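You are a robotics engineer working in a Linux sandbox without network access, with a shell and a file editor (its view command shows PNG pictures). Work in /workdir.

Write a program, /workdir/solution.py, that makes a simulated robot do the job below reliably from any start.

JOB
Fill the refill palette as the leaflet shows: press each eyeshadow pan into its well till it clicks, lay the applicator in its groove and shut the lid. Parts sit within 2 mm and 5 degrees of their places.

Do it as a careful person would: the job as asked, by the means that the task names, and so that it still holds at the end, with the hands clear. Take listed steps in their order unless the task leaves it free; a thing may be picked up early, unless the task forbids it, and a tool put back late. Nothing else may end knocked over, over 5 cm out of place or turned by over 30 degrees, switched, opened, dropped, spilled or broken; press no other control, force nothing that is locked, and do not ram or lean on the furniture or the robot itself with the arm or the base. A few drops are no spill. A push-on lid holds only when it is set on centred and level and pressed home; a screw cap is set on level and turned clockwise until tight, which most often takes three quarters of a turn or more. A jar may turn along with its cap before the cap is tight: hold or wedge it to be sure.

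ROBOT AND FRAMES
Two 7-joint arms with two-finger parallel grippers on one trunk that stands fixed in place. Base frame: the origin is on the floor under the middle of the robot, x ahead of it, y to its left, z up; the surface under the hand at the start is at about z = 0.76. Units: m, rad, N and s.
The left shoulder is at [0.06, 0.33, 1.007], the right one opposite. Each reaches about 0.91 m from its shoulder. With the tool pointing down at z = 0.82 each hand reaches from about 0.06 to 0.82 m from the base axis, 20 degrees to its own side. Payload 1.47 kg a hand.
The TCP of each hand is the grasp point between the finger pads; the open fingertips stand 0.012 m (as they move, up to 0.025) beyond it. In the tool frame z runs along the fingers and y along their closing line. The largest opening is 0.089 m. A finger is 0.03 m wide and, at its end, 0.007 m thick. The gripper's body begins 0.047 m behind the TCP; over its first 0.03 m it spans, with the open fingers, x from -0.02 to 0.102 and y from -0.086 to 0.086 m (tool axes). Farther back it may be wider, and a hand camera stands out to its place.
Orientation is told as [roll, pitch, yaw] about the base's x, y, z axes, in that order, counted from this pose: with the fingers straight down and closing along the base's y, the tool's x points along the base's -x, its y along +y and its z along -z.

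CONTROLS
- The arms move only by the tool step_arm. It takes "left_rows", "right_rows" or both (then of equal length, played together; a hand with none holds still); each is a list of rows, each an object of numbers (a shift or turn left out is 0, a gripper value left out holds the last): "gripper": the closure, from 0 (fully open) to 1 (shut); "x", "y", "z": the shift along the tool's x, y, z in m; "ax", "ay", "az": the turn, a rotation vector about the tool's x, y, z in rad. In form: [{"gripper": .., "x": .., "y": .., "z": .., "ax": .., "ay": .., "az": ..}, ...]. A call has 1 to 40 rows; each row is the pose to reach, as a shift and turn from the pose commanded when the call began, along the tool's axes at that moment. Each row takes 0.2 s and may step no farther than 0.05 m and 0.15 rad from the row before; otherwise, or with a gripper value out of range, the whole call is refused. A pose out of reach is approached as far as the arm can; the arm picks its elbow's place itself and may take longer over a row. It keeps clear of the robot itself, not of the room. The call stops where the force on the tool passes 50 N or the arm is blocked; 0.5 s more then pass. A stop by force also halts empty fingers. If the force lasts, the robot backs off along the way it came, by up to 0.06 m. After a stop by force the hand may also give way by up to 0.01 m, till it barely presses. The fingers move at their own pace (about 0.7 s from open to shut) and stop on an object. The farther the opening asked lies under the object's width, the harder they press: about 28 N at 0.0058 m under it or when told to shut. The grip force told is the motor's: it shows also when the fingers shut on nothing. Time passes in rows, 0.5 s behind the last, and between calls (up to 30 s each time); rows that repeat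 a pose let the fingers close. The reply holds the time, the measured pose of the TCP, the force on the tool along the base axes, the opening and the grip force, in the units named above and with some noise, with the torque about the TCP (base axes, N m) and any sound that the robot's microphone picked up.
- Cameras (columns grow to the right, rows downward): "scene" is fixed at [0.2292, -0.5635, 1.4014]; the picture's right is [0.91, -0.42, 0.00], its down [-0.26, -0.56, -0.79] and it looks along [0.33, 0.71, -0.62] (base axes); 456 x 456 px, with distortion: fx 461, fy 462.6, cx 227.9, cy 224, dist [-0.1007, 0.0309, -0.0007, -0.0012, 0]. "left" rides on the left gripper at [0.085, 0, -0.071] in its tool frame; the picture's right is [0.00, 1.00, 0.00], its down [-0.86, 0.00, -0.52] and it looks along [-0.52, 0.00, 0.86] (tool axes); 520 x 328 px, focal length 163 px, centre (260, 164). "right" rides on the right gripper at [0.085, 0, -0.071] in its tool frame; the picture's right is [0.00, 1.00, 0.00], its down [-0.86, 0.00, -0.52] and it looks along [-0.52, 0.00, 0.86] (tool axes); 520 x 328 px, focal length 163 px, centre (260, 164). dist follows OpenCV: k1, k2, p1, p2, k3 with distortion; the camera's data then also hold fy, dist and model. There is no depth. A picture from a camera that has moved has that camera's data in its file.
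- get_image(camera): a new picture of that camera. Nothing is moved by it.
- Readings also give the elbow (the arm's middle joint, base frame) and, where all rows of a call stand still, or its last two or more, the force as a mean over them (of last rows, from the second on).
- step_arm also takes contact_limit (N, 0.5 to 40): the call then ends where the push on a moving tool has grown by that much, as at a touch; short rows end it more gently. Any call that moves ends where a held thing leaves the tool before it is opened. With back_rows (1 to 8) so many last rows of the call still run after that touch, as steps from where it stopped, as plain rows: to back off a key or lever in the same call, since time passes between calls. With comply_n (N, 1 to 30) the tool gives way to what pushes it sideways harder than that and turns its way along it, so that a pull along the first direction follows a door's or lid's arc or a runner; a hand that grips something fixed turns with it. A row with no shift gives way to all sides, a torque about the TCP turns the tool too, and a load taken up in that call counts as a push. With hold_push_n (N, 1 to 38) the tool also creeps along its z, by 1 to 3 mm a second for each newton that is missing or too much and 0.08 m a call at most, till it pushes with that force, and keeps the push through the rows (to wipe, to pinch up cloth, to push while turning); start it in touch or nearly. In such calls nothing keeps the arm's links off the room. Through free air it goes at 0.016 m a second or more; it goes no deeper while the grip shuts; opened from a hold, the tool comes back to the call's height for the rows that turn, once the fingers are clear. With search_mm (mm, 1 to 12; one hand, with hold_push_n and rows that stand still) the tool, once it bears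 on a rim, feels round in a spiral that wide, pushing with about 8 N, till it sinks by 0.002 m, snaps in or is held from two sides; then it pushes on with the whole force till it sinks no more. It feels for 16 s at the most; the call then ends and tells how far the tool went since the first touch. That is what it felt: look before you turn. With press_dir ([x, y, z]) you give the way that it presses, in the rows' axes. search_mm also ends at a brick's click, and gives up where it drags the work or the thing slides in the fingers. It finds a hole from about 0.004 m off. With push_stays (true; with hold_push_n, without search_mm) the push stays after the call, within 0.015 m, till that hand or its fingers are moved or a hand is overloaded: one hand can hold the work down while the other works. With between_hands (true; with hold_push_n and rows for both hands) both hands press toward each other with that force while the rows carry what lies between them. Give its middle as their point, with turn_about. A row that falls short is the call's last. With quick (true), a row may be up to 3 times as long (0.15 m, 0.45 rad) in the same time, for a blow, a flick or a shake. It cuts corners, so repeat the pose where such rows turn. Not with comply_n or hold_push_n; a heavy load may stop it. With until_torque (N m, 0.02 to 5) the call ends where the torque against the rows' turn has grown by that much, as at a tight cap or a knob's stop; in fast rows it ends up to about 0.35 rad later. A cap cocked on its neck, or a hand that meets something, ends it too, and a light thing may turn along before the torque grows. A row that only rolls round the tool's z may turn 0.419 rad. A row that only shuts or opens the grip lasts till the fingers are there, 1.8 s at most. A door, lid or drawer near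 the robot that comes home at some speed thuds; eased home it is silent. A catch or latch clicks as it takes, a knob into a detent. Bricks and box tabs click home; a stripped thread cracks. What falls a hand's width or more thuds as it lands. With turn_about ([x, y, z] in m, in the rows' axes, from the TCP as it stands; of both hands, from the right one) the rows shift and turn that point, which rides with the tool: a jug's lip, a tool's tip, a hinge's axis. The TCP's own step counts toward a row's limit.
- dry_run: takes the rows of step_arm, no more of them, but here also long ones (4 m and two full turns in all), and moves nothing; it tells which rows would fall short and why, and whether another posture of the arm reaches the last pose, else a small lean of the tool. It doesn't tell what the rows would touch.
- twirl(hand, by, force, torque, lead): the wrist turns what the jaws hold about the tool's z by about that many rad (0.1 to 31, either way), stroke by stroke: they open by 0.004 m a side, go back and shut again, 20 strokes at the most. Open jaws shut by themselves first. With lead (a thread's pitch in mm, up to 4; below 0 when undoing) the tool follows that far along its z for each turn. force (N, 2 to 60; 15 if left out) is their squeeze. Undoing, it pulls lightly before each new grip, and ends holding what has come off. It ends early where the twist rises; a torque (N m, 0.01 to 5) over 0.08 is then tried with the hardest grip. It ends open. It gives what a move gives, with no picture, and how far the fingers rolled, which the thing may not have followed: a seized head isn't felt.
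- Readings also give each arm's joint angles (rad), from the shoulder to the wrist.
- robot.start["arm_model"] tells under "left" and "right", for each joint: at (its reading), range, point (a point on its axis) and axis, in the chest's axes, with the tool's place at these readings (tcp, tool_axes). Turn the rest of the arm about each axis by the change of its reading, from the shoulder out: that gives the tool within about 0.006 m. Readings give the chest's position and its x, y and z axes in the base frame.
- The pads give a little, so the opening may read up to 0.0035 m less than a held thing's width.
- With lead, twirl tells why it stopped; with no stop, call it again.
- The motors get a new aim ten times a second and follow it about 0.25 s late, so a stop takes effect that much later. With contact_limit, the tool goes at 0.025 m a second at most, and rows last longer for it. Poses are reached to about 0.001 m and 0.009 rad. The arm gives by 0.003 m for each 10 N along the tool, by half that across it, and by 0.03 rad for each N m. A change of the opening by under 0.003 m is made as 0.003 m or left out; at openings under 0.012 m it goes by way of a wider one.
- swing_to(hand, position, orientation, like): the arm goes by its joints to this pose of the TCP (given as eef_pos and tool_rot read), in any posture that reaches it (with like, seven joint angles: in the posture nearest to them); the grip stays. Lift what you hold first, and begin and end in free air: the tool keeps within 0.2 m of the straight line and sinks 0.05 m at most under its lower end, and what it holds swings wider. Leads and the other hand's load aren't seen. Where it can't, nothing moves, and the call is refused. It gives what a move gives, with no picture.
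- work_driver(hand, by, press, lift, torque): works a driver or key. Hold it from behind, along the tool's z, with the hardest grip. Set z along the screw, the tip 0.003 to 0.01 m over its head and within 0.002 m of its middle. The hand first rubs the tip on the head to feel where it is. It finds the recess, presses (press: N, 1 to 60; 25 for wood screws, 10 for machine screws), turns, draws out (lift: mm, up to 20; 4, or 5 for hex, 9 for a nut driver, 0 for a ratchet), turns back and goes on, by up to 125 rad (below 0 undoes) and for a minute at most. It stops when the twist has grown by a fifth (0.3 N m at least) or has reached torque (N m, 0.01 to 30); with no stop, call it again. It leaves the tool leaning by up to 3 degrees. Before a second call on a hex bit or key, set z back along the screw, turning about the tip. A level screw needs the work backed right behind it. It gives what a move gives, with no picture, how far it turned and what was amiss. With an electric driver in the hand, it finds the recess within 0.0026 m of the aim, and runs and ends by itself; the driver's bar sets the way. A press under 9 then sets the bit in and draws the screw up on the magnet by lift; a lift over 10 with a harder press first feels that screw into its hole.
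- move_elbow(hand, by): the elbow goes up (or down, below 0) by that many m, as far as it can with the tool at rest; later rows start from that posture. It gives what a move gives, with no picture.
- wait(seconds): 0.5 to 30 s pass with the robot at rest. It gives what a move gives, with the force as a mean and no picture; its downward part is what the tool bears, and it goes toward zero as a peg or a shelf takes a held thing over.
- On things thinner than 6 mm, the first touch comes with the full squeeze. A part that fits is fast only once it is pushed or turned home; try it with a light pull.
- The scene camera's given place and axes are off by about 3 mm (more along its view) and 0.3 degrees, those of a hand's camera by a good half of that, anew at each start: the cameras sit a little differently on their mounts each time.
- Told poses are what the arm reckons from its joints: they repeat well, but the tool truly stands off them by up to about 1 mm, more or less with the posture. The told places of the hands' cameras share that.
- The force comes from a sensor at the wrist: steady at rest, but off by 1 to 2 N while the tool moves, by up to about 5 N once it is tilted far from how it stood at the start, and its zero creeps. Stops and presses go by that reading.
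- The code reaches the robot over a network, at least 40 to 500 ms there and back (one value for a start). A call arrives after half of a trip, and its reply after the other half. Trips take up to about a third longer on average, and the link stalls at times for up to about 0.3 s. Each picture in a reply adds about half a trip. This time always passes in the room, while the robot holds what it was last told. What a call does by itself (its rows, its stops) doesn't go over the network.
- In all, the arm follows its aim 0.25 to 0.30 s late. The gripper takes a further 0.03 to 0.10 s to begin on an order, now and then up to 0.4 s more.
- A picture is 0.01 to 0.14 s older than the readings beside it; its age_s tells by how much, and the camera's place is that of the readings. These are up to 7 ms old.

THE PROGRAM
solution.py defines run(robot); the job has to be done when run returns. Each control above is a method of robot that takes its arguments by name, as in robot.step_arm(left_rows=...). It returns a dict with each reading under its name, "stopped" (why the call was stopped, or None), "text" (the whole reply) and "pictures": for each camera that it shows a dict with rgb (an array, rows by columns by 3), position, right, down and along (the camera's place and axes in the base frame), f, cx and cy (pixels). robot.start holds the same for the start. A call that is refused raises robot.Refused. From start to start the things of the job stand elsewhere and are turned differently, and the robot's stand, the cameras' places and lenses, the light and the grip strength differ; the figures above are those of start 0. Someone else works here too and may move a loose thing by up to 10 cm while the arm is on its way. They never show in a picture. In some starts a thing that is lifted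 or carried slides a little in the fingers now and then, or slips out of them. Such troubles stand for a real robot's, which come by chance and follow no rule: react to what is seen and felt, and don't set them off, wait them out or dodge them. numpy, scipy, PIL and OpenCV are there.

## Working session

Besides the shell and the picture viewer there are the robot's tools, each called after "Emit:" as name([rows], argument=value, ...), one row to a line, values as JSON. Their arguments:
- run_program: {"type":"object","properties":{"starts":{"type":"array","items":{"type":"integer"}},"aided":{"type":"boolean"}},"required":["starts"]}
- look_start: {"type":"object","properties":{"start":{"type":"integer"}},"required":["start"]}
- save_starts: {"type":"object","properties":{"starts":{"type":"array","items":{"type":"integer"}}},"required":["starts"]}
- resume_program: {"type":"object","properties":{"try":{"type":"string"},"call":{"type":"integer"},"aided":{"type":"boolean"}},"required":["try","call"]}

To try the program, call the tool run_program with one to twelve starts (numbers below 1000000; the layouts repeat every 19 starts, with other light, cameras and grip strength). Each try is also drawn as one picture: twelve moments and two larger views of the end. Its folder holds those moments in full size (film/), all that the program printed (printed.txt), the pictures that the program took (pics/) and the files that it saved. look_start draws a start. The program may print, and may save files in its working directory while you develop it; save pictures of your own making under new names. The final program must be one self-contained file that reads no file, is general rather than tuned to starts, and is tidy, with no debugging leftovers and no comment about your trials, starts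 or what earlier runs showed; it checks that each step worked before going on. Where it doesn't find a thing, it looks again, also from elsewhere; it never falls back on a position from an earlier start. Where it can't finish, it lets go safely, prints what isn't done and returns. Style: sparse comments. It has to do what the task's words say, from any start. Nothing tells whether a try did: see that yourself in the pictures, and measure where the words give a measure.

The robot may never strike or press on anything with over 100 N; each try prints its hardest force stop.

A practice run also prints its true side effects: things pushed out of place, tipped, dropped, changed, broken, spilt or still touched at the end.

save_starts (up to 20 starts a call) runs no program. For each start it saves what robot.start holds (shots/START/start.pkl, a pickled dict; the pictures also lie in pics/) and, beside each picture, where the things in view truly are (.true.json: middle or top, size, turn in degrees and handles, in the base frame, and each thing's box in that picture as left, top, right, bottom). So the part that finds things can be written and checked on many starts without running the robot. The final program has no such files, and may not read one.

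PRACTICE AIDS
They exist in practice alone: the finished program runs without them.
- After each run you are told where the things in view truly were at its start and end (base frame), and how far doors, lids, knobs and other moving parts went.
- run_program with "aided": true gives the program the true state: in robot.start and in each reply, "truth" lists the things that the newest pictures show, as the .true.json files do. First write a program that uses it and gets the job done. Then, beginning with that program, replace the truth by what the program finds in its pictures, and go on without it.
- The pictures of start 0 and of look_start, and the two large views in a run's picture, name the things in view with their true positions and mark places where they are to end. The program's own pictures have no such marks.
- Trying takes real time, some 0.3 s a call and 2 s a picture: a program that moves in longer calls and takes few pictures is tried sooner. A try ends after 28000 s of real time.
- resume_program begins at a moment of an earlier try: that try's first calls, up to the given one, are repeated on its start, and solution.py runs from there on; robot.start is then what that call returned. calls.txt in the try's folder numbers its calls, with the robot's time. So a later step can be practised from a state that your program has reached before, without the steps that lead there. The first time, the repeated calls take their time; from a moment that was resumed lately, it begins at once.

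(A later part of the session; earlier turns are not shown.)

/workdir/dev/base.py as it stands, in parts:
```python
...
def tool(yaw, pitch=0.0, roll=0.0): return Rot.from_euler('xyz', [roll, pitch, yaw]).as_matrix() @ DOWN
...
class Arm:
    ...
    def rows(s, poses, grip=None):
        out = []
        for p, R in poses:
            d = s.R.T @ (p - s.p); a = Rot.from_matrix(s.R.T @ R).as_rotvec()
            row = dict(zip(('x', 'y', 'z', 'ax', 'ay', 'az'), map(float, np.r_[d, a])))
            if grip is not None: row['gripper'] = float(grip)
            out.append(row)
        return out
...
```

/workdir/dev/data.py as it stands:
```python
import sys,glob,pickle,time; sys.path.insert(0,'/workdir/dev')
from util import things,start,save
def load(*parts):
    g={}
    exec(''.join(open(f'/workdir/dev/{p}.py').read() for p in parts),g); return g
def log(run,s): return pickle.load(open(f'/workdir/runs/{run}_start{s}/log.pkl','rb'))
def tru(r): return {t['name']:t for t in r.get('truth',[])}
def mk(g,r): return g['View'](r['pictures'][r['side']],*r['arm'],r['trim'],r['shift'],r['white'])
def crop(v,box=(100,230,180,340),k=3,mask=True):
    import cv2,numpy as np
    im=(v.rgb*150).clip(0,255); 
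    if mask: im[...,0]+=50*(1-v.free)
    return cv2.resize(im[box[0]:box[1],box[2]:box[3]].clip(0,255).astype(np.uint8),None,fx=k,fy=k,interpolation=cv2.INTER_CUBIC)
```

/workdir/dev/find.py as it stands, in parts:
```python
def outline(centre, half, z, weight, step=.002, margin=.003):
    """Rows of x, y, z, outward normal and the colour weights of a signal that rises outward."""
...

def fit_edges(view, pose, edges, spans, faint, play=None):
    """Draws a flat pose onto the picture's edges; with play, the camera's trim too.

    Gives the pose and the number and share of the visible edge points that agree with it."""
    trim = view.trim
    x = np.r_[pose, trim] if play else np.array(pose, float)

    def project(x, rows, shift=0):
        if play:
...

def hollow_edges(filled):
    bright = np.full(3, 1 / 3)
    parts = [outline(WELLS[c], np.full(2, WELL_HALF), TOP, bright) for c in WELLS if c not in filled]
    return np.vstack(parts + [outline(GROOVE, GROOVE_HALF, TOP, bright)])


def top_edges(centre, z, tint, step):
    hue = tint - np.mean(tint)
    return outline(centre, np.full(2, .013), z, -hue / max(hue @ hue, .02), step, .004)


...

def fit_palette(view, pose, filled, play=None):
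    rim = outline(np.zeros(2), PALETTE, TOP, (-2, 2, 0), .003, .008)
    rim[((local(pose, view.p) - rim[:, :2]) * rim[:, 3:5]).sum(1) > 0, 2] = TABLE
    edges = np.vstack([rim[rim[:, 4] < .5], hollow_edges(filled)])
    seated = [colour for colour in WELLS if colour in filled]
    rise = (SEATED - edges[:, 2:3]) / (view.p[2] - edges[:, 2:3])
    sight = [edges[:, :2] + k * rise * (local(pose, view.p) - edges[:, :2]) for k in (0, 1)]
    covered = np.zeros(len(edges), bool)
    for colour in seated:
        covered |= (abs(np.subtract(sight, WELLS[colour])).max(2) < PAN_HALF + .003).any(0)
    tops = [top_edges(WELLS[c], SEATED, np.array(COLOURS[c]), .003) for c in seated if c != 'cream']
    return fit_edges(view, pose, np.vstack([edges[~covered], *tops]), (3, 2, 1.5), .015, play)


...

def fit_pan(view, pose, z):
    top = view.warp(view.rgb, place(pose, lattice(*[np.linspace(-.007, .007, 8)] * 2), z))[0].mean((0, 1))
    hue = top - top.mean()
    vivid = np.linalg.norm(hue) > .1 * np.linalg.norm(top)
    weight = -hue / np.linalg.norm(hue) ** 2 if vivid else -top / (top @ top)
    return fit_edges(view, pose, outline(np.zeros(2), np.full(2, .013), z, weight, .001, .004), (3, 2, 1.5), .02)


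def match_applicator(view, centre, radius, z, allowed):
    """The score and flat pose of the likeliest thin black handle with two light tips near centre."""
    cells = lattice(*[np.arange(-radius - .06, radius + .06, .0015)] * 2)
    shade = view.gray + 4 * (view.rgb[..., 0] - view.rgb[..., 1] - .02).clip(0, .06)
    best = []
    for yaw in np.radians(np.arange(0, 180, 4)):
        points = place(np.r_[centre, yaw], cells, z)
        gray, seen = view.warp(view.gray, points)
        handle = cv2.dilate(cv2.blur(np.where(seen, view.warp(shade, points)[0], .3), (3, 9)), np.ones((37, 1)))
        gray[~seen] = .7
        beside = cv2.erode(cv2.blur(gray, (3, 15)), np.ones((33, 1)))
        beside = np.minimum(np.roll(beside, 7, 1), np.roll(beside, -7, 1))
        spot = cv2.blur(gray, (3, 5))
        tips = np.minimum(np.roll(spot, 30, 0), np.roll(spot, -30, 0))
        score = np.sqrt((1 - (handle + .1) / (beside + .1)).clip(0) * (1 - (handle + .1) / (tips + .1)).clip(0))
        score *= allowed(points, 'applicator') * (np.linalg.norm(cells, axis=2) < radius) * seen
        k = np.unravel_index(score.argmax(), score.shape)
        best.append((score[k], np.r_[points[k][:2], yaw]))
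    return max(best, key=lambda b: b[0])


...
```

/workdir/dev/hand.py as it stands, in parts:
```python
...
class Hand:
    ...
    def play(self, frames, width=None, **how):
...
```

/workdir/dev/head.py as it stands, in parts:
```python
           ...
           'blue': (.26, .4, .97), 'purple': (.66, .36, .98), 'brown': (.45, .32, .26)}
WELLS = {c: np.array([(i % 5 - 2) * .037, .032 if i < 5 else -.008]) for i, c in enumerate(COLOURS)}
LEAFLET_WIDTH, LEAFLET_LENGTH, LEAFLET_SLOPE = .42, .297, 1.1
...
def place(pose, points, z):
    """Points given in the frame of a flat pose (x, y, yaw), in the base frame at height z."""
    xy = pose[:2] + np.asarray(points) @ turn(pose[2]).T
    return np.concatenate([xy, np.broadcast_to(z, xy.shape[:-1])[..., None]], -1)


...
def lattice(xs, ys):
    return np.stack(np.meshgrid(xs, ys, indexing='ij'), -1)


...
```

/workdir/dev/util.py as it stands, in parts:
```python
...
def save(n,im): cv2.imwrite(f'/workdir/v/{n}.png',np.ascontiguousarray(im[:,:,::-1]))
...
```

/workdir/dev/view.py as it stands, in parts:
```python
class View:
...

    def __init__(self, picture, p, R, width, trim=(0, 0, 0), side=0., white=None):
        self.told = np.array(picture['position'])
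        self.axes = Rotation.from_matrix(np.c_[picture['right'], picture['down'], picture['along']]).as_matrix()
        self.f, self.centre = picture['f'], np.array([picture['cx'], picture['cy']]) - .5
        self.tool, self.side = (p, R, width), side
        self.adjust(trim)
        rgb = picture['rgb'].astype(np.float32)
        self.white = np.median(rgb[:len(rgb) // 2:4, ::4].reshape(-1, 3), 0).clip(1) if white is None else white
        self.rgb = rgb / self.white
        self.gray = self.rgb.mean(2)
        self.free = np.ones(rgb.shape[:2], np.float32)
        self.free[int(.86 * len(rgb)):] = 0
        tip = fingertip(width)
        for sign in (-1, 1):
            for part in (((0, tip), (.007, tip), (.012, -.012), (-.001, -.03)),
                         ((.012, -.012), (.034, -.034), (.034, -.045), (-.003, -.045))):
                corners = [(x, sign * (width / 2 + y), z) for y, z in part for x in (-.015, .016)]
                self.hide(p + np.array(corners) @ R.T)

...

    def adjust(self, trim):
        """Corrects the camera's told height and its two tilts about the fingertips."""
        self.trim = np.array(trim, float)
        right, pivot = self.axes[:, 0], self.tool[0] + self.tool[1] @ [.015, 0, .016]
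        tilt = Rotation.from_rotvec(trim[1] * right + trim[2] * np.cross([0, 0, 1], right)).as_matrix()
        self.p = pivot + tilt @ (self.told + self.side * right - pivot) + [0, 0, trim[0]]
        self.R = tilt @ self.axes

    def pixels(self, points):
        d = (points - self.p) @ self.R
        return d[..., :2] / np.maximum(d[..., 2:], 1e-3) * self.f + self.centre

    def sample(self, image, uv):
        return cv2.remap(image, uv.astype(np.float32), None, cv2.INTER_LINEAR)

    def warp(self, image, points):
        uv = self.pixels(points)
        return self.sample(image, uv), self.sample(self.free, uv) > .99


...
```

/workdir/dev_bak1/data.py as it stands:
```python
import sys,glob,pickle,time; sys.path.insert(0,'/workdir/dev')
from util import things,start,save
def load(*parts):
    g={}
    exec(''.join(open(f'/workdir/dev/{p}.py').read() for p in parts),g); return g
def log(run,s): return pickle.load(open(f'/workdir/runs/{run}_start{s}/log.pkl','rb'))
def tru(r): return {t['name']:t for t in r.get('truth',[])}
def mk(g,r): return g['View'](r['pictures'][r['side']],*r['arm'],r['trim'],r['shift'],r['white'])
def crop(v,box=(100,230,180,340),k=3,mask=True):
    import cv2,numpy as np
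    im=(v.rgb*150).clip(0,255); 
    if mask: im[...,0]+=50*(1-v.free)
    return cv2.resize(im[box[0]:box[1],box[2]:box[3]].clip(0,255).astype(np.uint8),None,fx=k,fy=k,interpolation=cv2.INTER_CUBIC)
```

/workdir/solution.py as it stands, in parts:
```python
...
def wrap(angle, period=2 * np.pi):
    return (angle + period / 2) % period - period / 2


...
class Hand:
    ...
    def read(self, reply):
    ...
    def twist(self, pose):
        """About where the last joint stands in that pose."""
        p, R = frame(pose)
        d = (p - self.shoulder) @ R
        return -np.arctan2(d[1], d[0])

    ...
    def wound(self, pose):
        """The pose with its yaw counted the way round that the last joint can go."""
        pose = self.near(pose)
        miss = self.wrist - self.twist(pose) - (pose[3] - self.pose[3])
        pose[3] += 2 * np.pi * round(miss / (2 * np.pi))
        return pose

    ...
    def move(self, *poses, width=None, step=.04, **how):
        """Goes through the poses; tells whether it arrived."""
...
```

View /workdir/runs/012_start31/film.png

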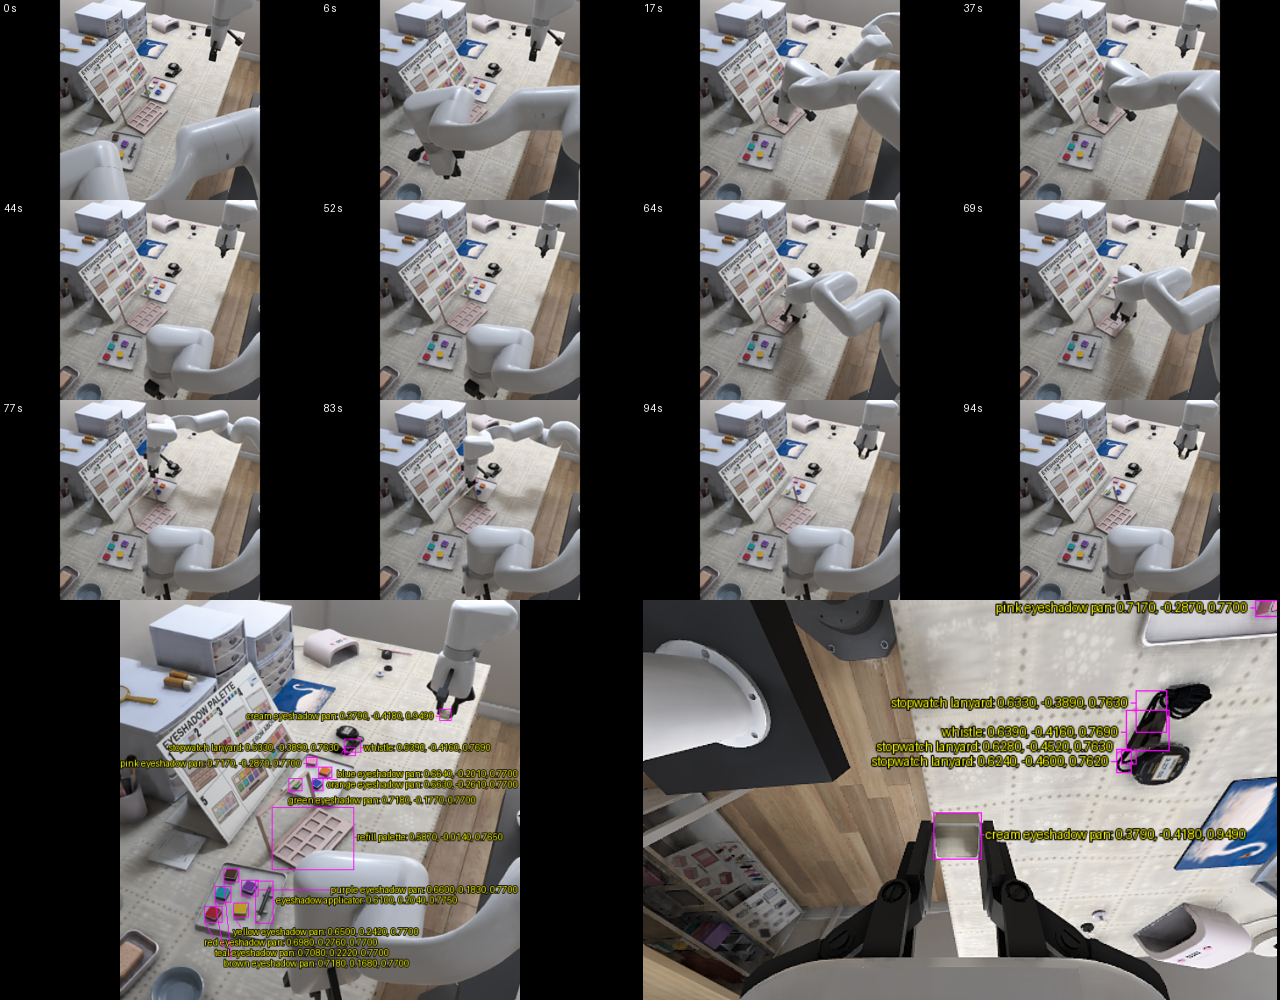

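```bash
cd /workdir && cat > dev/x1.py <<'E'

def run(robot):
    np.set_printoptions(precision=2, suppress=True, linewidth=200)
    hands=[Hand(robot,s) for s in('left','right')]
    def show(h,tag):
        r=h.reply; print(tag,h.side[0],r['clock'],(h.pose[:3]*1000).round(),round(np.degrees(h.pose[3])),np.array(r[h.side+'_joint angles']),np.array(r[h.side+'_elbow']),'tw %.2f'%h.twist(h.pose),'REACH' if 'out of reach' in r['text'] else '')
    def go(h,x,y,z,yaw):
        h.move(h.wound(np.array([x,y*h.sign,z,yaw*h.sign,0]))); show(h,'go')
    for h in hands: show(h,'start'); go(h,.38,.42,.95,-.9)
    for h in hands:
        go(h,.55,.25,.95,0); go(h,.6,.0,.93,0); go(h,.52,.3,.98,0)
        q=np.array(h.reply[h.side+'_joint angles']); like=q.copy(); like[:3]=wrap(q[0]+np.pi),-q[1],wrap(q[2]+np.pi)
        try:
            h.read(robot.swing_to(hand=h.side,position=h.reply[h.side+'_eef_pos'],orientation=h.reply[h.side+'_tool_rot'],like=like.tolist())); show(h,'swung'); print(h.reply['text'][-300:])
        except robot.Refused as e: print('refused',e)
        for p in((.55,.25,.95,0),(.6,0,.93,0),(.64,-.06,.92,.2),(.64,-.06,.92,1.5),(.72,.25,.92,1.5),(.38,.42,.95,.9),(.38,.42,.95,-.9),(.64,-.06,.92,-1.5),(.64,-.06,.92,-3),(.45,.1,.92,-1),(.42,.3,.92,-1),(.64,-.06,.92,0),(.45,.45,.95,-.9)):
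            go(h,*p)
E
cat dev/{head,dbg,view,find,hand,x1}.py > solution.py
```

```text
(no output)
```

Emit:
run_program(starts=[31], aided=true)

```text
start 31: the program ran to its end; ended at 161 s after 45 calls; force stops 0; side effects: none; picture: runs/013_start31/film.png
truly, at the start (base frame, m): refill palette middle [0.638, -0.014, 0.765], turned -102.0 degrees; eyeshadow applicator middle [0.61, 0.204, 0.775], turned -80.0 degrees; cream eyeshadow pan middle [0.717, -0.232, 0.77], turned -87.0 degrees; yellow eyeshadow pan middle [0.65, 0.242, 0.77], turned -69.0 degrees; orange eyeshadow pan middle [0.663, -0.261, 0.77], turned -94.0 degrees; red eyeshadow pan middle [0.698, 0.276, 0.77], turned -90.0 degrees; pink eyeshadow pan middle [0.717, -0.287, 0.77], turned -80.0 degrees; green eyeshadow pan middle [0.718, -0.177, 0.77], turned -94.0 degrees; teal eyeshadow pan middle [0.708, 0.222, 0.77], turned -83.0 degrees; blue eyeshadow pan middle [0.664, -0.201, 0.77], turned -101.0 degrees; purple eyeshadow pan middle [0.66, 0.183, 0.77], turned -90.0 degrees; brown eyeshadow pan middle [0.718, 0.168, 0.77], turned -76.0 degrees; right refill tray middle [0.669, -0.231, 0.765], turned -91.0 degrees; stopwatch lanyard middle [0.633, -0.389, 0.763]; little powder bowl middle [0.66, 0.46, 0.776], turned -90.0 degrees; whistle middle [0.639, -0.416, 0.769], turned -100.0 degrees
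truly, at the end (base frame, m): refill palette middle [0.638, -0.014, 0.765], turned -102.0 degrees; eyeshadow applicator middle [0.61, 0.204, 0.775], turned -80.0 degrees; cream eyeshadow pan middle [0.717, -0.232, 0.77], turned -87.0 degrees; yellow eyeshadow pan middle [0.65, 0.242, 0.77], turned -69.0 degrees; orange eyeshadow pan middle [0.663, -0.261, 0.77], turned -94.0 degrees; red eyeshadow pan middle [0.698, 0.276, 0.77], turned -90.0 degrees; pink eyeshadow pan middle [0.717, -0.287, 0.77], turned -80.0 degrees; green eyeshadow pan middle [0.718, -0.177, 0.77], turned -94.0 degrees; teal eyeshadow pan middle [0.708, 0.222, 0.77], turned -83.0 degrees; blue eyeshadow pan middle [0.664, -0.201, 0.77], turned -101.0 degrees; purple eyeshadow pan middle [0.66, 0.183, 0.77], turned -90.0 degrees; brown eyeshadow pan middle [0.718, 0.168, 0.77], turned -76.0 degrees; stopwatch lanyard middle [0.624, -0.46, 0.762]; stopwatch lanyard middle [0.628, -0.452, 0.763]; whistle middle [0.639, -0.416, 0.769], turned -100.0 degrees; stopwatch lanyard middle [0.633, -0.389, 0.763]
truly, parts that move: refill palette lid turns from 0 (shut) to 105 (open) degrees: 105 at the start, 105 to 105 on the way, 105 at the end
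. 100. 920.] -57 [-1.26  0.15  1.83  2.15 -0.16  1.03  2.81] [0.12 0.34 1.3 ] tw -2.68 
go l 66.8 [420. 300. 921.] -57 [-1.87  0.72  2.12  2.4  -0.64  1.24  2.77] [0.05 0.51 1.25] tw -2.22 
go l 76.8 [640. -60. 921.] 0 [ 0.26  1.22  1.42  0.61 -1.25  1.74 -2.27] [0.32 0.21 1.1 ] tw 2.55 
go l 87.0 [450. 451. 950.] -51 [-2.06  0.65  1.99  2.2  -0.62  1.29  2.46] [0.03 0.49 1.25] tw -1.95 
go r 97.1 [ 550. -250.  950.] 0 [ 0.48  0.09 -0.33  1.92  0.04  1.14 -3.  ] [ 0.14 -0.31  1.29] tw -2.98 
go r 99.5 [599.   0. 929.] 0 [ 0.73  0.6  -0.28  1.26  0.16  1.3  -2.68] [ 0.22 -0.2   1.22] tw -2.60 
go r 102.0 [ 519. -300.  981.] 0 [ 0.5  -0.07 -0.42  2.   -0.03  1.2  -3.05] [ 0.1  -0.34  1.3 ] tw -3.07 
swung r 106.2 [ 519. -300.  981.] 0 [-2.45  0.07  2.53  1.99 -0.04  1.2  -3.04] [ 0.1  -0.34  1.3 ] tw -3.07 
0.3]
right_torque: [-0.03, 0.05, 0.01]
right_gripper_width: 0.0888
right_gripper_force: 0.0
right_joint angles: [-2.449, 0.07, 2.532, 1.993, -0.042, 1.203, -3.039]
right_elbow: [0.0961, -0.3391, 1.3019]
chest position: [0.0, 0.0, 1.007]
chest axes: [[1.0, 0.0, 0.0], [0.0, 1.0, 0.0], [0.0, 0.0, 1.0]]
go r 107.4 [ 550. -250.  949.] 0 [-2.38 -0.1   2.52  1.92  0.05  1.14 -3.02] [ 0.13 -0.3   1.29] tw -2.98 
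go r 109.5 [600.  -0. 930.] 0 [-2.29 -0.63  2.69  1.25  0.27  1.32 -2.74] [ 0.22 -0.19  1.22] tw -2.60 
go r 110.7 [640.  60. 921.] -12 [-2.39 -0.98  2.7   0.68  0.37  1.51 -2.46] [ 0.27 -0.16  1.13] tw -2.35 
go r 113.7 [641.  60. 921.] -86 [-2.31 -1.04  2.4   0.65  0.63  1.56 -1.23] [ 0.27 -0.15  1.12] tw -1.05 
go r 116.4 [ 719. -250.  918.] -86 [-2.62 -0.87  2.36  1.02  0.58  1.45 -1.77] [ 0.29 -0.24  1.17] tw -1.52 
go r 119.2 [ 380. -419.  952.] -52 [-2.43  0.73  2.34  2.44 -0.52  1.3  -2.04] [-0.04 -0.47  1.25] tw -2.51 
go r 127.8 [ 380. -420.  950.] 51 [-2.6   0.63  2.46  2.45 -0.41  1.24  2.34] [-0.04 -0.43  1.27] tw 1.97 
go r 131.5 [638.  61. 921.] 86 [-2.36 -0.97  2.64  0.7   0.41  1.5   2.1 ] [ 0.27 -0.16  1.13] tw 2.23 
go r 134.7 [640.  60. 920.] 172 [-2.37 -1.    2.62  0.65  0.45  1.53  0.6 ] [ 0.27 -0.16  1.13] tw 0.73 
go r 138.9 [ 449. -100.  920.] 58 [-1.28  0.13  1.85  2.15 -0.15  1.04  2.79] [ 0.12 -0.34  1.3 ] tw 2.67 
go r 140.8 [ 420. -301.  921.] 57 [-1.87  0.72  2.13  2.4  -0.63  1.24  2.76] [ 0.05 -0.51  1.25] tw 2.23 
go r 150.9 [640.  60. 920.] 0 [ 0.26  1.23  1.44  0.6  -1.28  1.75 -2.28] [ 0.32 -0.21  1.1 ] tw -2.55 
go r 161.1 [ 451. -451.  950.] 52 [-2.06  0.64  1.98  2.2  -0.6   1.29  2.44] [ 0.03 -0.49  1.26] tw 1.94
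```

```bash
cd /workdir && grep -E "^(start|go|swung|refused)" runs/013_start31/printed.txt | head -23
```

```text
start l 0.0 [ 465.  650. 1075.] 0 [-0.41  0.15 -0.29  1.49  0.04  1.51  2.44] [0.14 0.38 1.29] tw -2.47 
go l 2.4 [379. 420. 949.] -52 [-0.18 -0.48 -0.08  2.47 -0.04  1.15  2.01] [-0.03  0.32  1.29] tw -1.97 
start r 0.0 [ 397. -238. 1050.] 0 [ 1.33 -0.68 -0.75  2.13 -0.44  1.55 -2.43] [ 0.06 -0.49  1.26] tw -2.88 
go r 12.6 [ 380. -420.  950.] 52 [-0.12 -0.48 -0.13  2.47 -0.07  1.15  2.02] [-0.03 -0.33  1.29] tw 1.96 
go l 22.8 [551. 250. 951.] 0 [ 0.44  0.09 -0.29  1.92  0.03  1.14 -3.  ] [0.13 0.31 1.29] tw 2.98 
go l 24.9 [599.   0. 930.] 0 [ 0.69  0.59 -0.21  1.26  0.12  1.29 -2.65] [0.23 0.21 1.22] tw 2.59 
go l 27.5 [521. 300. 980.] 0 [ 0.47 -0.05 -0.4   1.98 -0.02  1.21 -3.06] [0.1  0.33 1.3 ] tw 3.07 
swung l 31.6 [521. 300. 980.] 0 [-2.36  0.06  2.44  1.98 -0.04  1.21 -3.04] [0.1  0.34 1.3 ] tw 3.07 
go l 32.8 [550. 250. 950.] 0 [-2.3  -0.11  2.43  1.92  0.08  1.15 -3.04] [0.13 0.3  1.29] tw 2.98 
go l 35.0 [599.   0. 930.] 0 [-2.27 -0.63  2.66  1.26  0.29  1.32 -2.75] [0.21 0.18 1.22] tw 2.59 
go l 36.2 [640. -60. 920.] 11 [-2.38 -0.99  2.67  0.67  0.39  1.51 -2.47] [0.27 0.16 1.13] tw 2.35 
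go l 39.3 [640. -60. 920.] 86 [-2.33 -1.03  2.46  0.65  0.58  1.55 -1.22] [0.27 0.15 1.12] tw 1.05 
go l 42.0 [722. 250. 920.] 86 [-2.65 -0.86  2.4   1.    0.55  1.44 -1.76] [0.29 0.24 1.17] tw 1.52 
go l 44.9 [380. 420. 950.] 51 [-2.49  0.7   2.38  2.45 -0.48  1.27 -2.08] [-0.04  0.45  1.26] tw 2.52 
go l 53.4 [380. 420. 950.] -52 [-2.6   0.64  2.45  2.45 -0.41  1.24  2.34] [-0.04  0.43  1.27] tw -1.96 
go l 57.1 [640. -60. 922.] -86 [-2.37 -0.99  2.62  0.67  0.43  1.52  2.1 ] [0.27 0.16 1.13] tw -2.24 
go l 60.5 [641. -60. 920.] -172 [-2.37 -1.01  2.6   0.65  0.46  1.53  0.59] [0.27 0.16 1.12] tw -0.73 
go l 64.7 [450. 100. 920.] -57 [-1.26  0.15  1.83  2.15 -0.16  1.03  2.81] [0.12 0.34 1.3 ] tw -2.68 
go l 66.8 [420. 300. 921.] -57 [-1.87  0.72  2.12  2.4  -0.64  1.24  2.77] [0.05 0.51 1.25] tw -2.22 
go l 76.8 [640. -60. 921.] 0 [ 0.26  1.22  1.42  0.61 -1.25  1.74 -2.27] [0.32 0.21 1.1 ] tw 2.55 
go l 87.0 [450. 451. 950.] -51 [-2.06  0.65  1.99  2.2  -0.62  1.29  2.46] [0.03 0.49 1.25] tw -1.95 
go r 97.1 [ 550. -250.  950.] 0 [ 0.48  0.09 -0.33  1.92  0.04  1.14 -3.  ] [ 0.14 -0.31  1.29] tw -2.98 
go r 99.5 [599.   0. 929.] 0 [ 0.73  0.6  -0.28  1.26  0.16  1.3  -2.68] [ 0.22 -0.2   1.22] tw -2.60 
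```

```bash
cd /workdir && cat > t3.py <<'E'
import sys; sys.path.insert(0,'dev')
from data import *
import numpy as np, cv2
np.set_printoptions(precision=1,suppress=True)
G=load('head','view','find','hand'); wrap=G['wrap']; ims=[]
for run,s in (('011',30),('012',32),('012',31)):
  for i,(tag,r) in enumerate(log(run,s)):
    if tag.startswith('above') and 'appl' not in tag:
        n=tag.split()[1]; t=tru(r)[n+' eyeshadow pan']; v=mk(G,r)
        sc,p=G['match_pans'](v,np.array(t['centre'][:2]),.06,.777,lambda p,n:1)[n]
        q,c,sh=G['fit_pan'](v,p,.777)
        print(s,r['side'][0],n,round(sc,2),c,round(sh,2),np.r_[(q[:2]-t['centre'][:2])@v.tool[1][:2,:2]*1000,wrap(np.degrees(q[2])-t['yaw'],90)])
        if sh<.9 or n=='cream':
            u=v.pixels(np.r_[q[:2],.777]).astype(int); k=5
            im=crop(v,(u[1]-26,u[1]+26,u[0]-26,u[0]+26),k,False)
            pts=(v.pixels(G['place'](q,np.array([[1,1],[1,-1],[-1,-1],[-1,1]])*.013,.777))-u+26.5)*k-.5
            for a in pts: cv2.circle(im,tuple(a.round().astype(int).tolist()),2,(255,0,0),-1)
            ims.append(im)
ims+= [ims[0]*0]*(-len(ims)%5)
save('a',np.vstack([np.hstack(ims[i:i+5]) for i in range(0,len(ims),5)]))
E
python t3.py
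```

```text
30 r cream 0.54 44 0.55 [ 1.4  0.7 -0.4]
30 l yellow 0.74 80 1.0 [-1.2 -0.4  1. ]
30 r orange 0.9 40 0.5 [-1.1  1.5  8. ]
30 l red 0.67 80 1.0 [-2.2 -0.6  0.4]
30 r pink 0.7 64 0.8 [-2.3  0.7  1.2]
30 r green 0.77 80 1.0 [-2.8 -0.   0.9]
30 l teal 0.49 72 0.9 [-1.7 -0.2  0.5]
30 r blue 0.87 55 0.69 [-3.4  0.3  0.7]
30 l purple 0.7 60 0.75 [-1.8  0.4 -1.1]
30 l brown 0.69 80 1.0 [-1.2 -0.5  0.2]
32 r cream 0.48 60 0.94 [ 1.1  0.3 -0.5]
32 r cream 0.36 56 0.7 [0.7 0.8 0.3]
32 l yellow 0.93 67 1.0 [-2.1 -0.6  0.1]
32 l yellow 0.65 80 1.0 [-2.3 -0.8 -0.3]
32 r orange 0.65 69 1.0 [0.  0.9 0.2]
32 r orange 0.65 80 1.0 [ 0.1  0.8 -0.2]
32 l red 0.96 62 1.0 [-2.3  0.5 -0.5]
32 l red 0.83 80 1.0 [-2.   0.3 -0.8]
32 r pink 0.59 69 0.99 [-1.   1.6  1.7]
32 r pink 0.71 62 0.78 [-1.   1.1  1.7]
32 r green 0.88 80 1.0 [ 2.4  1.2 -0.4]
32 r green 0.82 80 1.0 [ 2.4  0.7 -0.8]
32 l teal 0.89 67 1.0 [-3.  -0.5 -0.6]
32 l teal 0.58 80 1.0 [-3.  -0.6 -0.4]
32 r blue 0.64 68 0.96 [-0.   0.4  0.3]
32 r blue 0.65 78 0.98 [0.1 0.4 0. ]
32 l purple 0.9 68 1.0 [-2.  -0.4 -0.3]
32 l purple 0.57 80 1.0 [-1.8 -0.3 -0.1]
32 l brown 0.97 69 1.0 [-2.6 -0.6 -0.5]
32 l brown 0.7 80 1.0 [-2.7 -0.3 -0.6]
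31 r cream 0.59 71 0.97 [-0.9  0.7  0.5]
31 r cream 0.51 53 0.66 [-1.3  0.8 -2. ]
```

View /workdir/v/a.png

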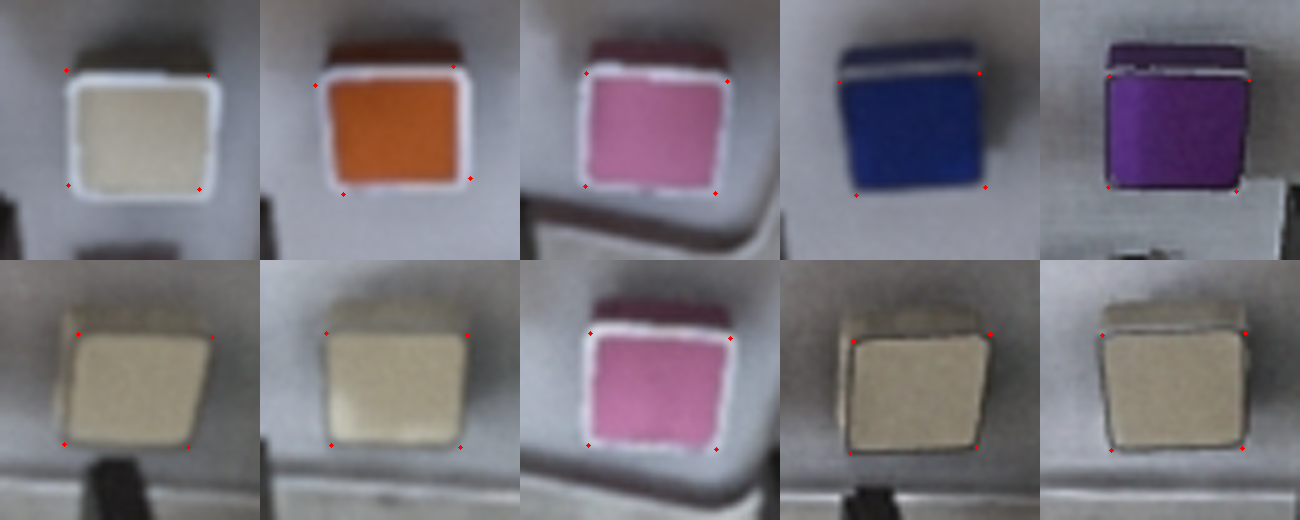

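```bash
cd /workdir && python - <<'E'
p='dev/find.py'; s=open(p).read()
a=s.index('def fit_edges'); b=s.index('def hollow_edges')
s=s[:a]+'''def fit_edges(view, pose, edges, spans, faint, swell=1e-5, play=1e-5):
    """Draws a flat pose onto the picture's edges; the outline may swell and the camera's height has some play.

    Gives the pose and the number and share of the visible edge points that agree with it."""
    first = np.r_[pose, 0, view.p[2]]
    x, slack = first, np.array([.05, .05, 1, swell, play])

    def project(x, rows, shift=0):
        return view.pixels(place(x[:3], rows[:, :2] + x[3] * rows[:, 3:5] + shift, rows[:, 2] + first[4] - x[4]))

    for span in spans:
        uv = project(x, edges)
        along = project(x, edges, edges[:, [4, 3]] * [-.001, .001]) - uv
        normal = along[:, ::-1] * [1, -1] / np.linalg.norm(along, axis=1, keepdims=True).clip(1e-9)
        normal *= np.sign(((project(x, edges, edges[:, 3:5] * .001) - uv) * normal).sum(1, keepdims=True))
        offsets = np.arange(-span - 1.5, span + 1.55, .1)
        line = uv[:, None] + normal[:, None] * offsets[:, None]
        profile = (view.sample(view.rgb, line) * edges[:, None, 5:]).sum(2)
        slope = 10 * gaussian_filter1d(profile, 5, axis=1, order=1)[:, 15:-15]
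        peak = (slope * (1 - .3 * (offsets[15:-15] / span) ** 2)).argmax(1)
        seen = view.sample(view.free, line).min(1) > .99
        ok = seen & (peak > 0) & (peak < slope.shape[1] - 1) & (slope.max(1) > faint)
        if ok.sum() < 12:
            return np.array(pose), 0, 0.
        found = (uv + normal * offsets[15 + peak][:, None])[ok]

        def misses(x):
            return np.r_[((project(x, edges[ok]) - found) * normal[ok]).sum(1), (x - first) / slack]

        x = least_squares(misses, x, loss='cauchy', f_scale=span / 5, x_scale=[.001, .001, .01, .001, .001]).x
    view.p[2] = x[4]
    agree = (abs(misses(x)[:-5]) < .6).sum()
    return x[:3], agree, agree / seen.sum()


'''+s[b:]
s=s.replace('''    hue = tint - np.mean(tint)
    return outline(centre, np.full(2, .013), z, -hue / max(hue @ hue, .02), step, .004)''','''    hue = tint - .95 * STEEL * (tint @ STEEL) / (STEEL @ STEEL)
    return outline(centre, np.full(2, .0127), z, -hue / (hue @ tint), step, .004)''')
a=s.index('def fit_pan'); b=s.index('def match_applicator')
s=s[:a]+'''def fit_pan(view, pose, z):
    tint = view.warp(view.rgb, place(pose, lattice(*[np.linspace(-.007, .007, 8)] * 2), z))[0].mean((0, 1))
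    return fit_edges(view, pose, top_edges(np.zeros(2), z, tint, .001), (3, 2, 1.5), .02, swell=.002)


'''+s[b:]
s=s.replace("def fit_palette(view, pose, filled, play=None):","def fit_palette(view, pose, filled, play):").replace("(3, 2, 1.5), .015, play)","(3, 2, 1.5), .015, play=play)").replace(" for c in seated if c != 'cream']"," for c in seated]")
open(p,'w').write(s)
p='dev/head.py'; s=open(p).read()
s=s.replace("WELLS = {","STEEL = np.array([.94, 1, 1.14])\nWELLS = {")
open(p,'w').write(s)
p='dev/view.py'; s=open(p).read()
a=s.index('    def __init__'); b=s.index('        rgb = picture')
s=s[:a]+'''    def __init__(self, picture, p, R, width, lift=0., side=0., white=None):
        self.R = Rotation.from_matrix(np.c_[picture['right'], picture['down'], picture['along']]).as_matrix()
        self.told = np.array(picture['position'])
        self.p = self.told + side * self.R[:, 0] + [0, 0, lift]
        self.f, self.centre = picture['f'], np.array([picture['cx'], picture['cy']]) - .5
        self.tool, self.side = (p, R, width), side
'''+s[b:]
a=s.index('    def adjust'); b=s.index('    def pixels')
s=s[:a]+s[b:]
open(p,'w').write(s)
p='dev/data.py'; s=open(p).read()
s=s.replace("r['trim'],","np.ravel(r['trim'])[0],")
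open(p,'w').write(s)
E
cat > t3.py <<'E'
import sys; sys.path.insert(0,'dev')
from data import *
import numpy as np, cv2
np.set_printoptions(precision=2,suppress=True)
G=load('head','view','find','hand'); wrap=G['wrap']; ims=[]
for run,s in (('011',30),('012',32),('012',31)):
  prev=None
  for i,(tag,r) in enumerate(log(run,s)):
    if tag.startswith('above') and 'appl' not in tag:
        n=tag.split()[1]; t=tru(r)[n+' eyeshadow pan']; v=mk(G,r)
        sc,p=G['match_pans'](v,np.array(t['centre'][:2]),.06,.777,lambda p,n:1)[n]
        q,c,sh=G['fit_pan'](v,p,.777); sl=(v.p[:2]-q[:2])/(v.p[2]-.777); h=''
        if prev and prev[0]==n: par=sl-prev[2]; y=v.tool[1][:2,1]; h=np.array([(prev[1]-q[:2])@par/(par@par),(prev[1]-q[:2])@y/(par@y)])*1000
        prev=n,q[:2],sl
        ex=''
        if n=='cream':
            g=lambda a,b:v.warp(v.rgb,G['place'](q,G['lattice'](np.array([-a,a]),np.array([-b,b])),.777))[0].mean((0,1)); ex=g(.005,.005),g(.028,.005)
        print(s,r['side'][0],n,round(sc,2),c,round(sh,2),np.r_[(q[:2]-t['centre'][:2])@v.tool[1][:2,:2]*1000,wrap(np.degrees(q[2])-t['yaw'],90)],h,*ex)
E
python t3.py
```

```text
Traceback (most recent call last):
  File "/workdir/t3.py", line 10, in <module>
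    n=tag.split()[1]; t=tru(r)[n+' eyeshadow pan']; v=mk(G,r)
                                                      ~~^^^^^
  File "/workdir/dev/data.py", line 8, in mk
    def mk(g,r): return g['View'](r['pictures'][r['side']],*r['arm'],np.ravel(r['trim'])[0],r['shift'],r['white'])
                                                                     ^^
NameError: name 'np' is not defined
```

```bash
cd /workdir && sed -i '1s/import sys,/import numpy as np,sys,/' dev/data.py && python t3.py
```

```text
30 r cream 0.54 76 1.0 [-0.37  2.02  0.03]  [1.07 1.06 0.99] [0.84 0.87 0.93]
30 l yellow 0.74 76 1.0 [-0.73 -0.34  0.03] 
30 r orange 0.9 76 1.0 [-0.83  1.42  0.97] 
30 l red 0.67 76 1.0 [-2.05 -0.52  0.31] 
30 r pink 0.7 76 1.0 [-1.65  0.57  0.4 ] 
30 r green 0.77 72 0.95 [-2.34  0.19 -0.26] 
30 l teal 0.49 76 1.0 [-1.44 -0.22  0.44] 
30 r blue 0.87 74 0.97 [-2.59  0.19 -1.6 ] 
30 l purple 0.7 65 0.86 [-1.62  0.3  -1.18] 
30 l brown 0.69 74 0.97 [-1.12 -0.37  0.92] 
32 r cream 0.48 61 1.0 [ 1.3   0.41 -0.37]  [0.99 0.94 0.82] [0.68 0.69 0.69]
32 r cream 0.36 76 1.0 [ 1.16  0.6  -0.69] [-0.6  -0.69] [1.06 1.02 0.89] [0.93 0.95 0.97]
32 l yellow 0.93 64 1.0 [-1.82 -0.5   0.16] 
32 l yellow 0.65 76 1.0 [-1.96 -0.54  0.22] [-0.08 -0.14]
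32 r orange 0.65 66 1.0 [0.5  0.97 0.04] 
32 r orange 0.65 76 1.0 [ 0.45  0.9  -0.62] [0.28 0.25]
32 l red 0.96 61 1.0 [-2.19  0.56 -1.39] 
32 l red 0.83 76 1.0 [-1.85  0.23 -1.11] [-1.2  -1.07]
32 r pink 0.59 67 1.0 [-0.11  0.77  0.91] 
32 r pink 0.71 73 0.99 [-0.36  1.18  1.05] [-1.31 -1.46]
32 r green 0.88 76 1.0 [ 2.8   1.39 -0.83] 
32 r green 0.82 76 1.0 [ 2.51  0.6  -0.32] [-2.5  -2.81]
32 l teal 0.89 65 1.0 [-2.66 -0.51 -0.54] 
32 l teal 0.58 76 1.0 [-2.73 -0.6  -0.22] [-0.31 -0.33]
32 r blue 0.64 68 1.0 [0.32 0.42 0.15] 
32 r blue 0.65 76 1.0 [ 0.47  0.4  -0.5 ] [-0.02  0.05]
32 l purple 0.9 66 1.0 [-1.67 -0.25 -0.52] 
32 l purple 0.57 76 1.0 [-1.68 -0.42 -0.17] [-0.57 -0.59]
32 l brown 0.97 64 0.98 [-0.49  0.92 -0.88] 
32 l brown 0.7 56 0.74 [-0.83 -1.48 -0.42] [-8.86 -9.14]
31 r cream 0.59 70 1.0 [-0.72  0.74 -0.72]  [0.9  0.85 0.74] [0.58 0.57 0.57]
31 r cream 0.51 76 1.0 [-0.72  0.73 -0.56] [0.04 0.03] [0.95 0.9  0.79] [0.97 0.98 1.02]
```

```bash
cd /workdir && sed -n '/== green/,/HELD/p' runs/012_start32/trace.txt | cut -c1-130;  sed -n '/== pink/,/HELD/p' runs/012_start32/trace.txt | cut -c1-130; for k in 1.0 1.03; do sed -i "s/hue = tint - [0-9.]* \* STEEL/hue = tint - $k * STEEL/" dev/find.py; python t3.py | grep -E "cream|brown|green|pink" | cut -c1-62; echo; done
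```

```text
== green
    r t199.3 n26 [ 557.4 -147.8  909.9] y-174.0 l0.1 j0.33 f[ 0.1  0.1 -0.3] w37.8  
    r t203.9 n19 [ 571.4 -186.8  821.5] y80.1 l-0.1 j2.09 f[0.1 0.  0.2] w37.8  
  look 31 above green side 1.1
  found green [ 611.4 -196.1   81.7] err [-1.6 -2.1 -0.3] 0.87 80 1.0
    r t206.3 n5 [ 610.9 -194.6  811.4] y80.1 l-0.0 j2.06 f[ 0.2 -0.1 -0.3] w37.8  
  look 32 above green side 1.1
  found green [ 611.9 -196.2   81.2] err [-1.1 -2.2 -0.8] 0.79 80 1.0
  HEIGHT green 775.0 {'name': 'green eyeshadow pan', 'centre': [0.613, -0.194, 0.77], 'size': [0.028, 0.028, 0.013], 'yaw': -98.0,
    r t208.7 n5 [ 612.2 -193.8  779.2] y81.0 l-0.0 j2.06 f[ 0.4 -0.3  0. ] w37.8  
    r t210.6 n5 [ 612.7 -194.1  767.3] y81.0 l-0.1 j2.06 f[0.3 0.1 0.1] w37.8 {'contact_limit': 5} 
    r t211.8 n1 [ 612.8 -194.1  767.6] y81.0 l-0.1 j2.06 f[0.4 0.  0.6] w28.1  
  look 33 gripped green side 1.1
  HELD green [-0.3  0.  -5.4]
== pink
    l t166.5 n17 [380.1 420.2 948.9] y74.4 l-0.3 j2.08 f[ 0.2 -0.8 -0.3] w30.8  
    r t169.6 n11 [ 560.2 -307.1  820.8] y-80.0 l-0.1 j-1.55 f[ 0.7 -0.2  0.1] w37.8  
  look 26 above pink side 1.2
  found pink [ 606.7 -304.7    7.7] err [ 1.7 -0.7  1.7] 0.62 69 0.99
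    r t172.0 n5 [ 599.4 -301.4  812.5] y-80.0 l0.3 j-1.49 f[ 0.4 -0.2  0. ] w37.8  
  look 27 above pink side 1.2
  found pink [ 606.2 -304.8    4.5] err [ 1.2 -0.8 -1.5] 0.69 62 0.78
  HEIGHT pink 778.8 {'name': 'pink eyeshadow pan', 'centre': [0.605, -0.304, 0.77], 'size': [0.028, 0.028, 0.013], 'yaw': -84.0, '
    r t174.4 n5 [ 606.7 -304.9  782.9] y-85.2 l-0.0 j-1.39 f[0.2 0.  0.3] w37.8  
    r t176.0 n4 [ 606.2 -305.4  770.7] y-85.7 l-0.0 j-1.37 f[ 0.4 -0.4 -0.1] w37.8 {'contact_limit': 5} 
    r t177.2 n1 [ 606.2 -305.4  770.9] y-85.7 l-0.0 j-1.37 f[ 0.5 -0.3 -0.1] w28.1  
  look 28 gripped pink side 1.1
  HELD pink [ 0.6  0.  -6.1]
30 r cream 0.54 76 1.0 [-0.76  1.94  2.14]  [1.08 1.06 1.  ] [
30 r pink 0.7 76 1.0 [-2.05  0.74 -0.45] 
30 r green 0.77 76 1.0 [-2.38  0.03  0.58] 
30 l brown 0.69 76 1.0 [-1.07 -0.41  0.76] 
32 r cream 0.48 61 1.0 [ 1.03  0.41 -0.43]  [0.99 0.94 0.82] [
32 r cream 0.36 76 1.0 [ 0.89  0.57 -0.32] [-0.49 -0.57] [1.07
32 r pink 0.59 68 1.0 [-0.7   1.68  0.3 ] 
32 r pink 0.71 76 1.0 [-0.77  1.    0.11] [2.35 2.36]
32 r green 0.88 76 1.0 [ 2.66  1.28 -0.48] 
32 r green 0.82 76 1.0 [ 2.43  0.64 -0.25] [-2.02 -2.27]
32 l brown 0.97 66 1.0 [-2.32 -0.42 -0.48] 
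32 l brown 0.7 76 1.0 [-2.45 -0.24 -0.87] [0.69 0.64]
31 r cream 0.59 70 1.0 [-0.8   0.78 -0.75]  [0.91 0.85 0.75] [
31 r cream 0.51 76 1.0 [-0.8   0.71 -0.54] [0.24 0.24] [0.95 0

30 r cream 0.54 76 1.0 [-0.51  2.03  0.05]  [1.07 1.06 1.  ] [
30 r pink 0.7 76 1.0 [-2.04  0.73 -0.21] 
30 r green 0.77 76 1.0 [-2.52 -0.06  1.24] 
30 l brown 0.69 76 1.0 [-1.25 -0.44  0.25] 
32 r cream 0.48 42 0.69 [1.71 0.29 0.63]  [0.99 0.94 0.81] [0.
32 r cream 0.36 28 0.37 [5.87 2.39 1.65] [-8.12 -7.52] [1.05 1
32 r pink 0.59 68 1.0 [-0.91  1.69 -0.1 ] 
32 r pink 0.71 76 1.0 [-0.76  1.1   0.12] [1.98 2.09]
32 r green 0.88 76 1.0 [ 2.55  1.18 -0.37] 
32 r green 0.82 76 1.0 [ 2.37  0.69 -0.49] [-1.53 -1.72]
32 l brown 0.97 65 1.0 [-2.42 -0.69 -0.22] 
32 l brown 0.7 76 1.0 [-2.73 -0.32 -0.44] [1.4 1.3]
31 r cream 0.59 53 0.79 [-2.26 -0.81 -0.94]  [0.9  0.85 0.74] 
31 r cream 0.51 41 0.54 [-6.38 -3.26 -7.25] [10.64  8.01] [0.9
```

```bash
cd /workdir && sed -i "s/hue = tint - [0-9.]* \* STEEL/hue = tint - (.96 if tint.min() > .8 * tint.max() else 1) * STEEL/" dev/find.py; sed -n '/gripped green/,/SEAT/p' runs/012_start32/trace.txt | cut -c1-130; cat > t1.py <<'E'
import sys; sys.path.insert(0,'dev')
from data import *
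G=load('head','view','find','hand'); L=log('012',32)
for i in (32,33,34,35): print(i,L[i][0],tru(L[i][1])['green eyeshadow pan'],L[i][1]['arm'][0])
save('a',np.hstack([crop(mk(G,L[i][1]),(125,215,215,305),4,False) for i in (33,34,28,29)]))
E
python t1.py
```

```text
  look 33 gripped green side 1.1
  HELD green [-0.3  0.  -5.4]
    r t218.5 n27 [559.2 -36.1 909.8] y-117.2 l-0.2 j-0.36 f[ 0.2 -0.3 -0.1] w28.1  
    r t223.2 n19 [523.7  67.6 793.4] y-11.9 l-0.2 j-1.81 f[0.1 0.1 0.2] w28.1  
  look 34 hover side 1.1
  found palette [516.5  -6.9 258. ] err [-0.5  0.1  0. ] 619 442 0.85 [ 1.3 -0.   0. ]
  INHAND green [ 0.1  0.4 -0.7] tilt 0
    r t225.8 n6 [523.1  67.8 781.1] y-11.9 l-0.0 j-1.80 f[0.2 0.2 0.1] w28.1  
    r t227.9 n5 [524.3  67.2 774.6] y-11.9 l-0.2 j-1.81 f[0.2 0.  0.5] w28.1 {'contact_limit': 3} stopped in row 5 (right hand): t
  touch 1.0 [ 0.6 -0.1  1. ]
    r t230.3 n16 [523.7  67.3 773.5] y-11.8 l-0.3 j-1.81 f[-0.4 -0.9  1.6] w28.1 {'contact_limit': 20} heard: snap | stopped in ro
  PRESS green right -0.1 ['heard: snap']
    r t232.3 n3 [524.7  66.6 773.5] y-11.8 l-0.3 j-1.81 f[ 0.5 -0.3  0.4] w30.8  
    r t234.0 n4 [524.7  66.7 801.6] y-11.8 l-0.3 j-1.83 f[ 0.3 -0.2  0.1] w30.8  
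  look 35 seated green side 1.1
  SEAT green [ 0.2 -0.5] 0.773 0
32 above green {'name': 'green eyeshadow pan', 'centre': [0.613, -0.194, 0.77], 'size': [0.028, 0.028, 0.013], 'yaw': -98.0, 'tilt': 0, 'foot_top_z': [0.764, 0.777]} [ 0.611  -0.1946  0.8364]
33 gripped green {'name': 'green eyeshadow pan', 'centre': [0.613, -0.194, 0.771], 'size': [0.028, 0.028, 0.013], 'yaw': -99.0, 'tilt': 1, 'foot_top_z': [0.764, 0.777]} [ 0.6127 -0.194   0.7926]
34 hover {'name': 'green eyeshadow pan', 'centre': [0.524, 0.068, 0.793], 'size': [0.028, 0.028, 0.013], 'yaw': 168.0, 'tilt': 0, 'foot_top_z': [0.786, 0.799]} [0.5238 0.0677 0.8184]
35 seated green {'name': 'green eyeshadow pan', 'centre': [0.524, 0.067, 0.773], 'size': [0.028, 0.028, 0.013], 'yaw': 168.0, 'tilt': 0, 'foot_top_z': [0.766, 0.779]} [0.5248 0.0667 0.8266]
```

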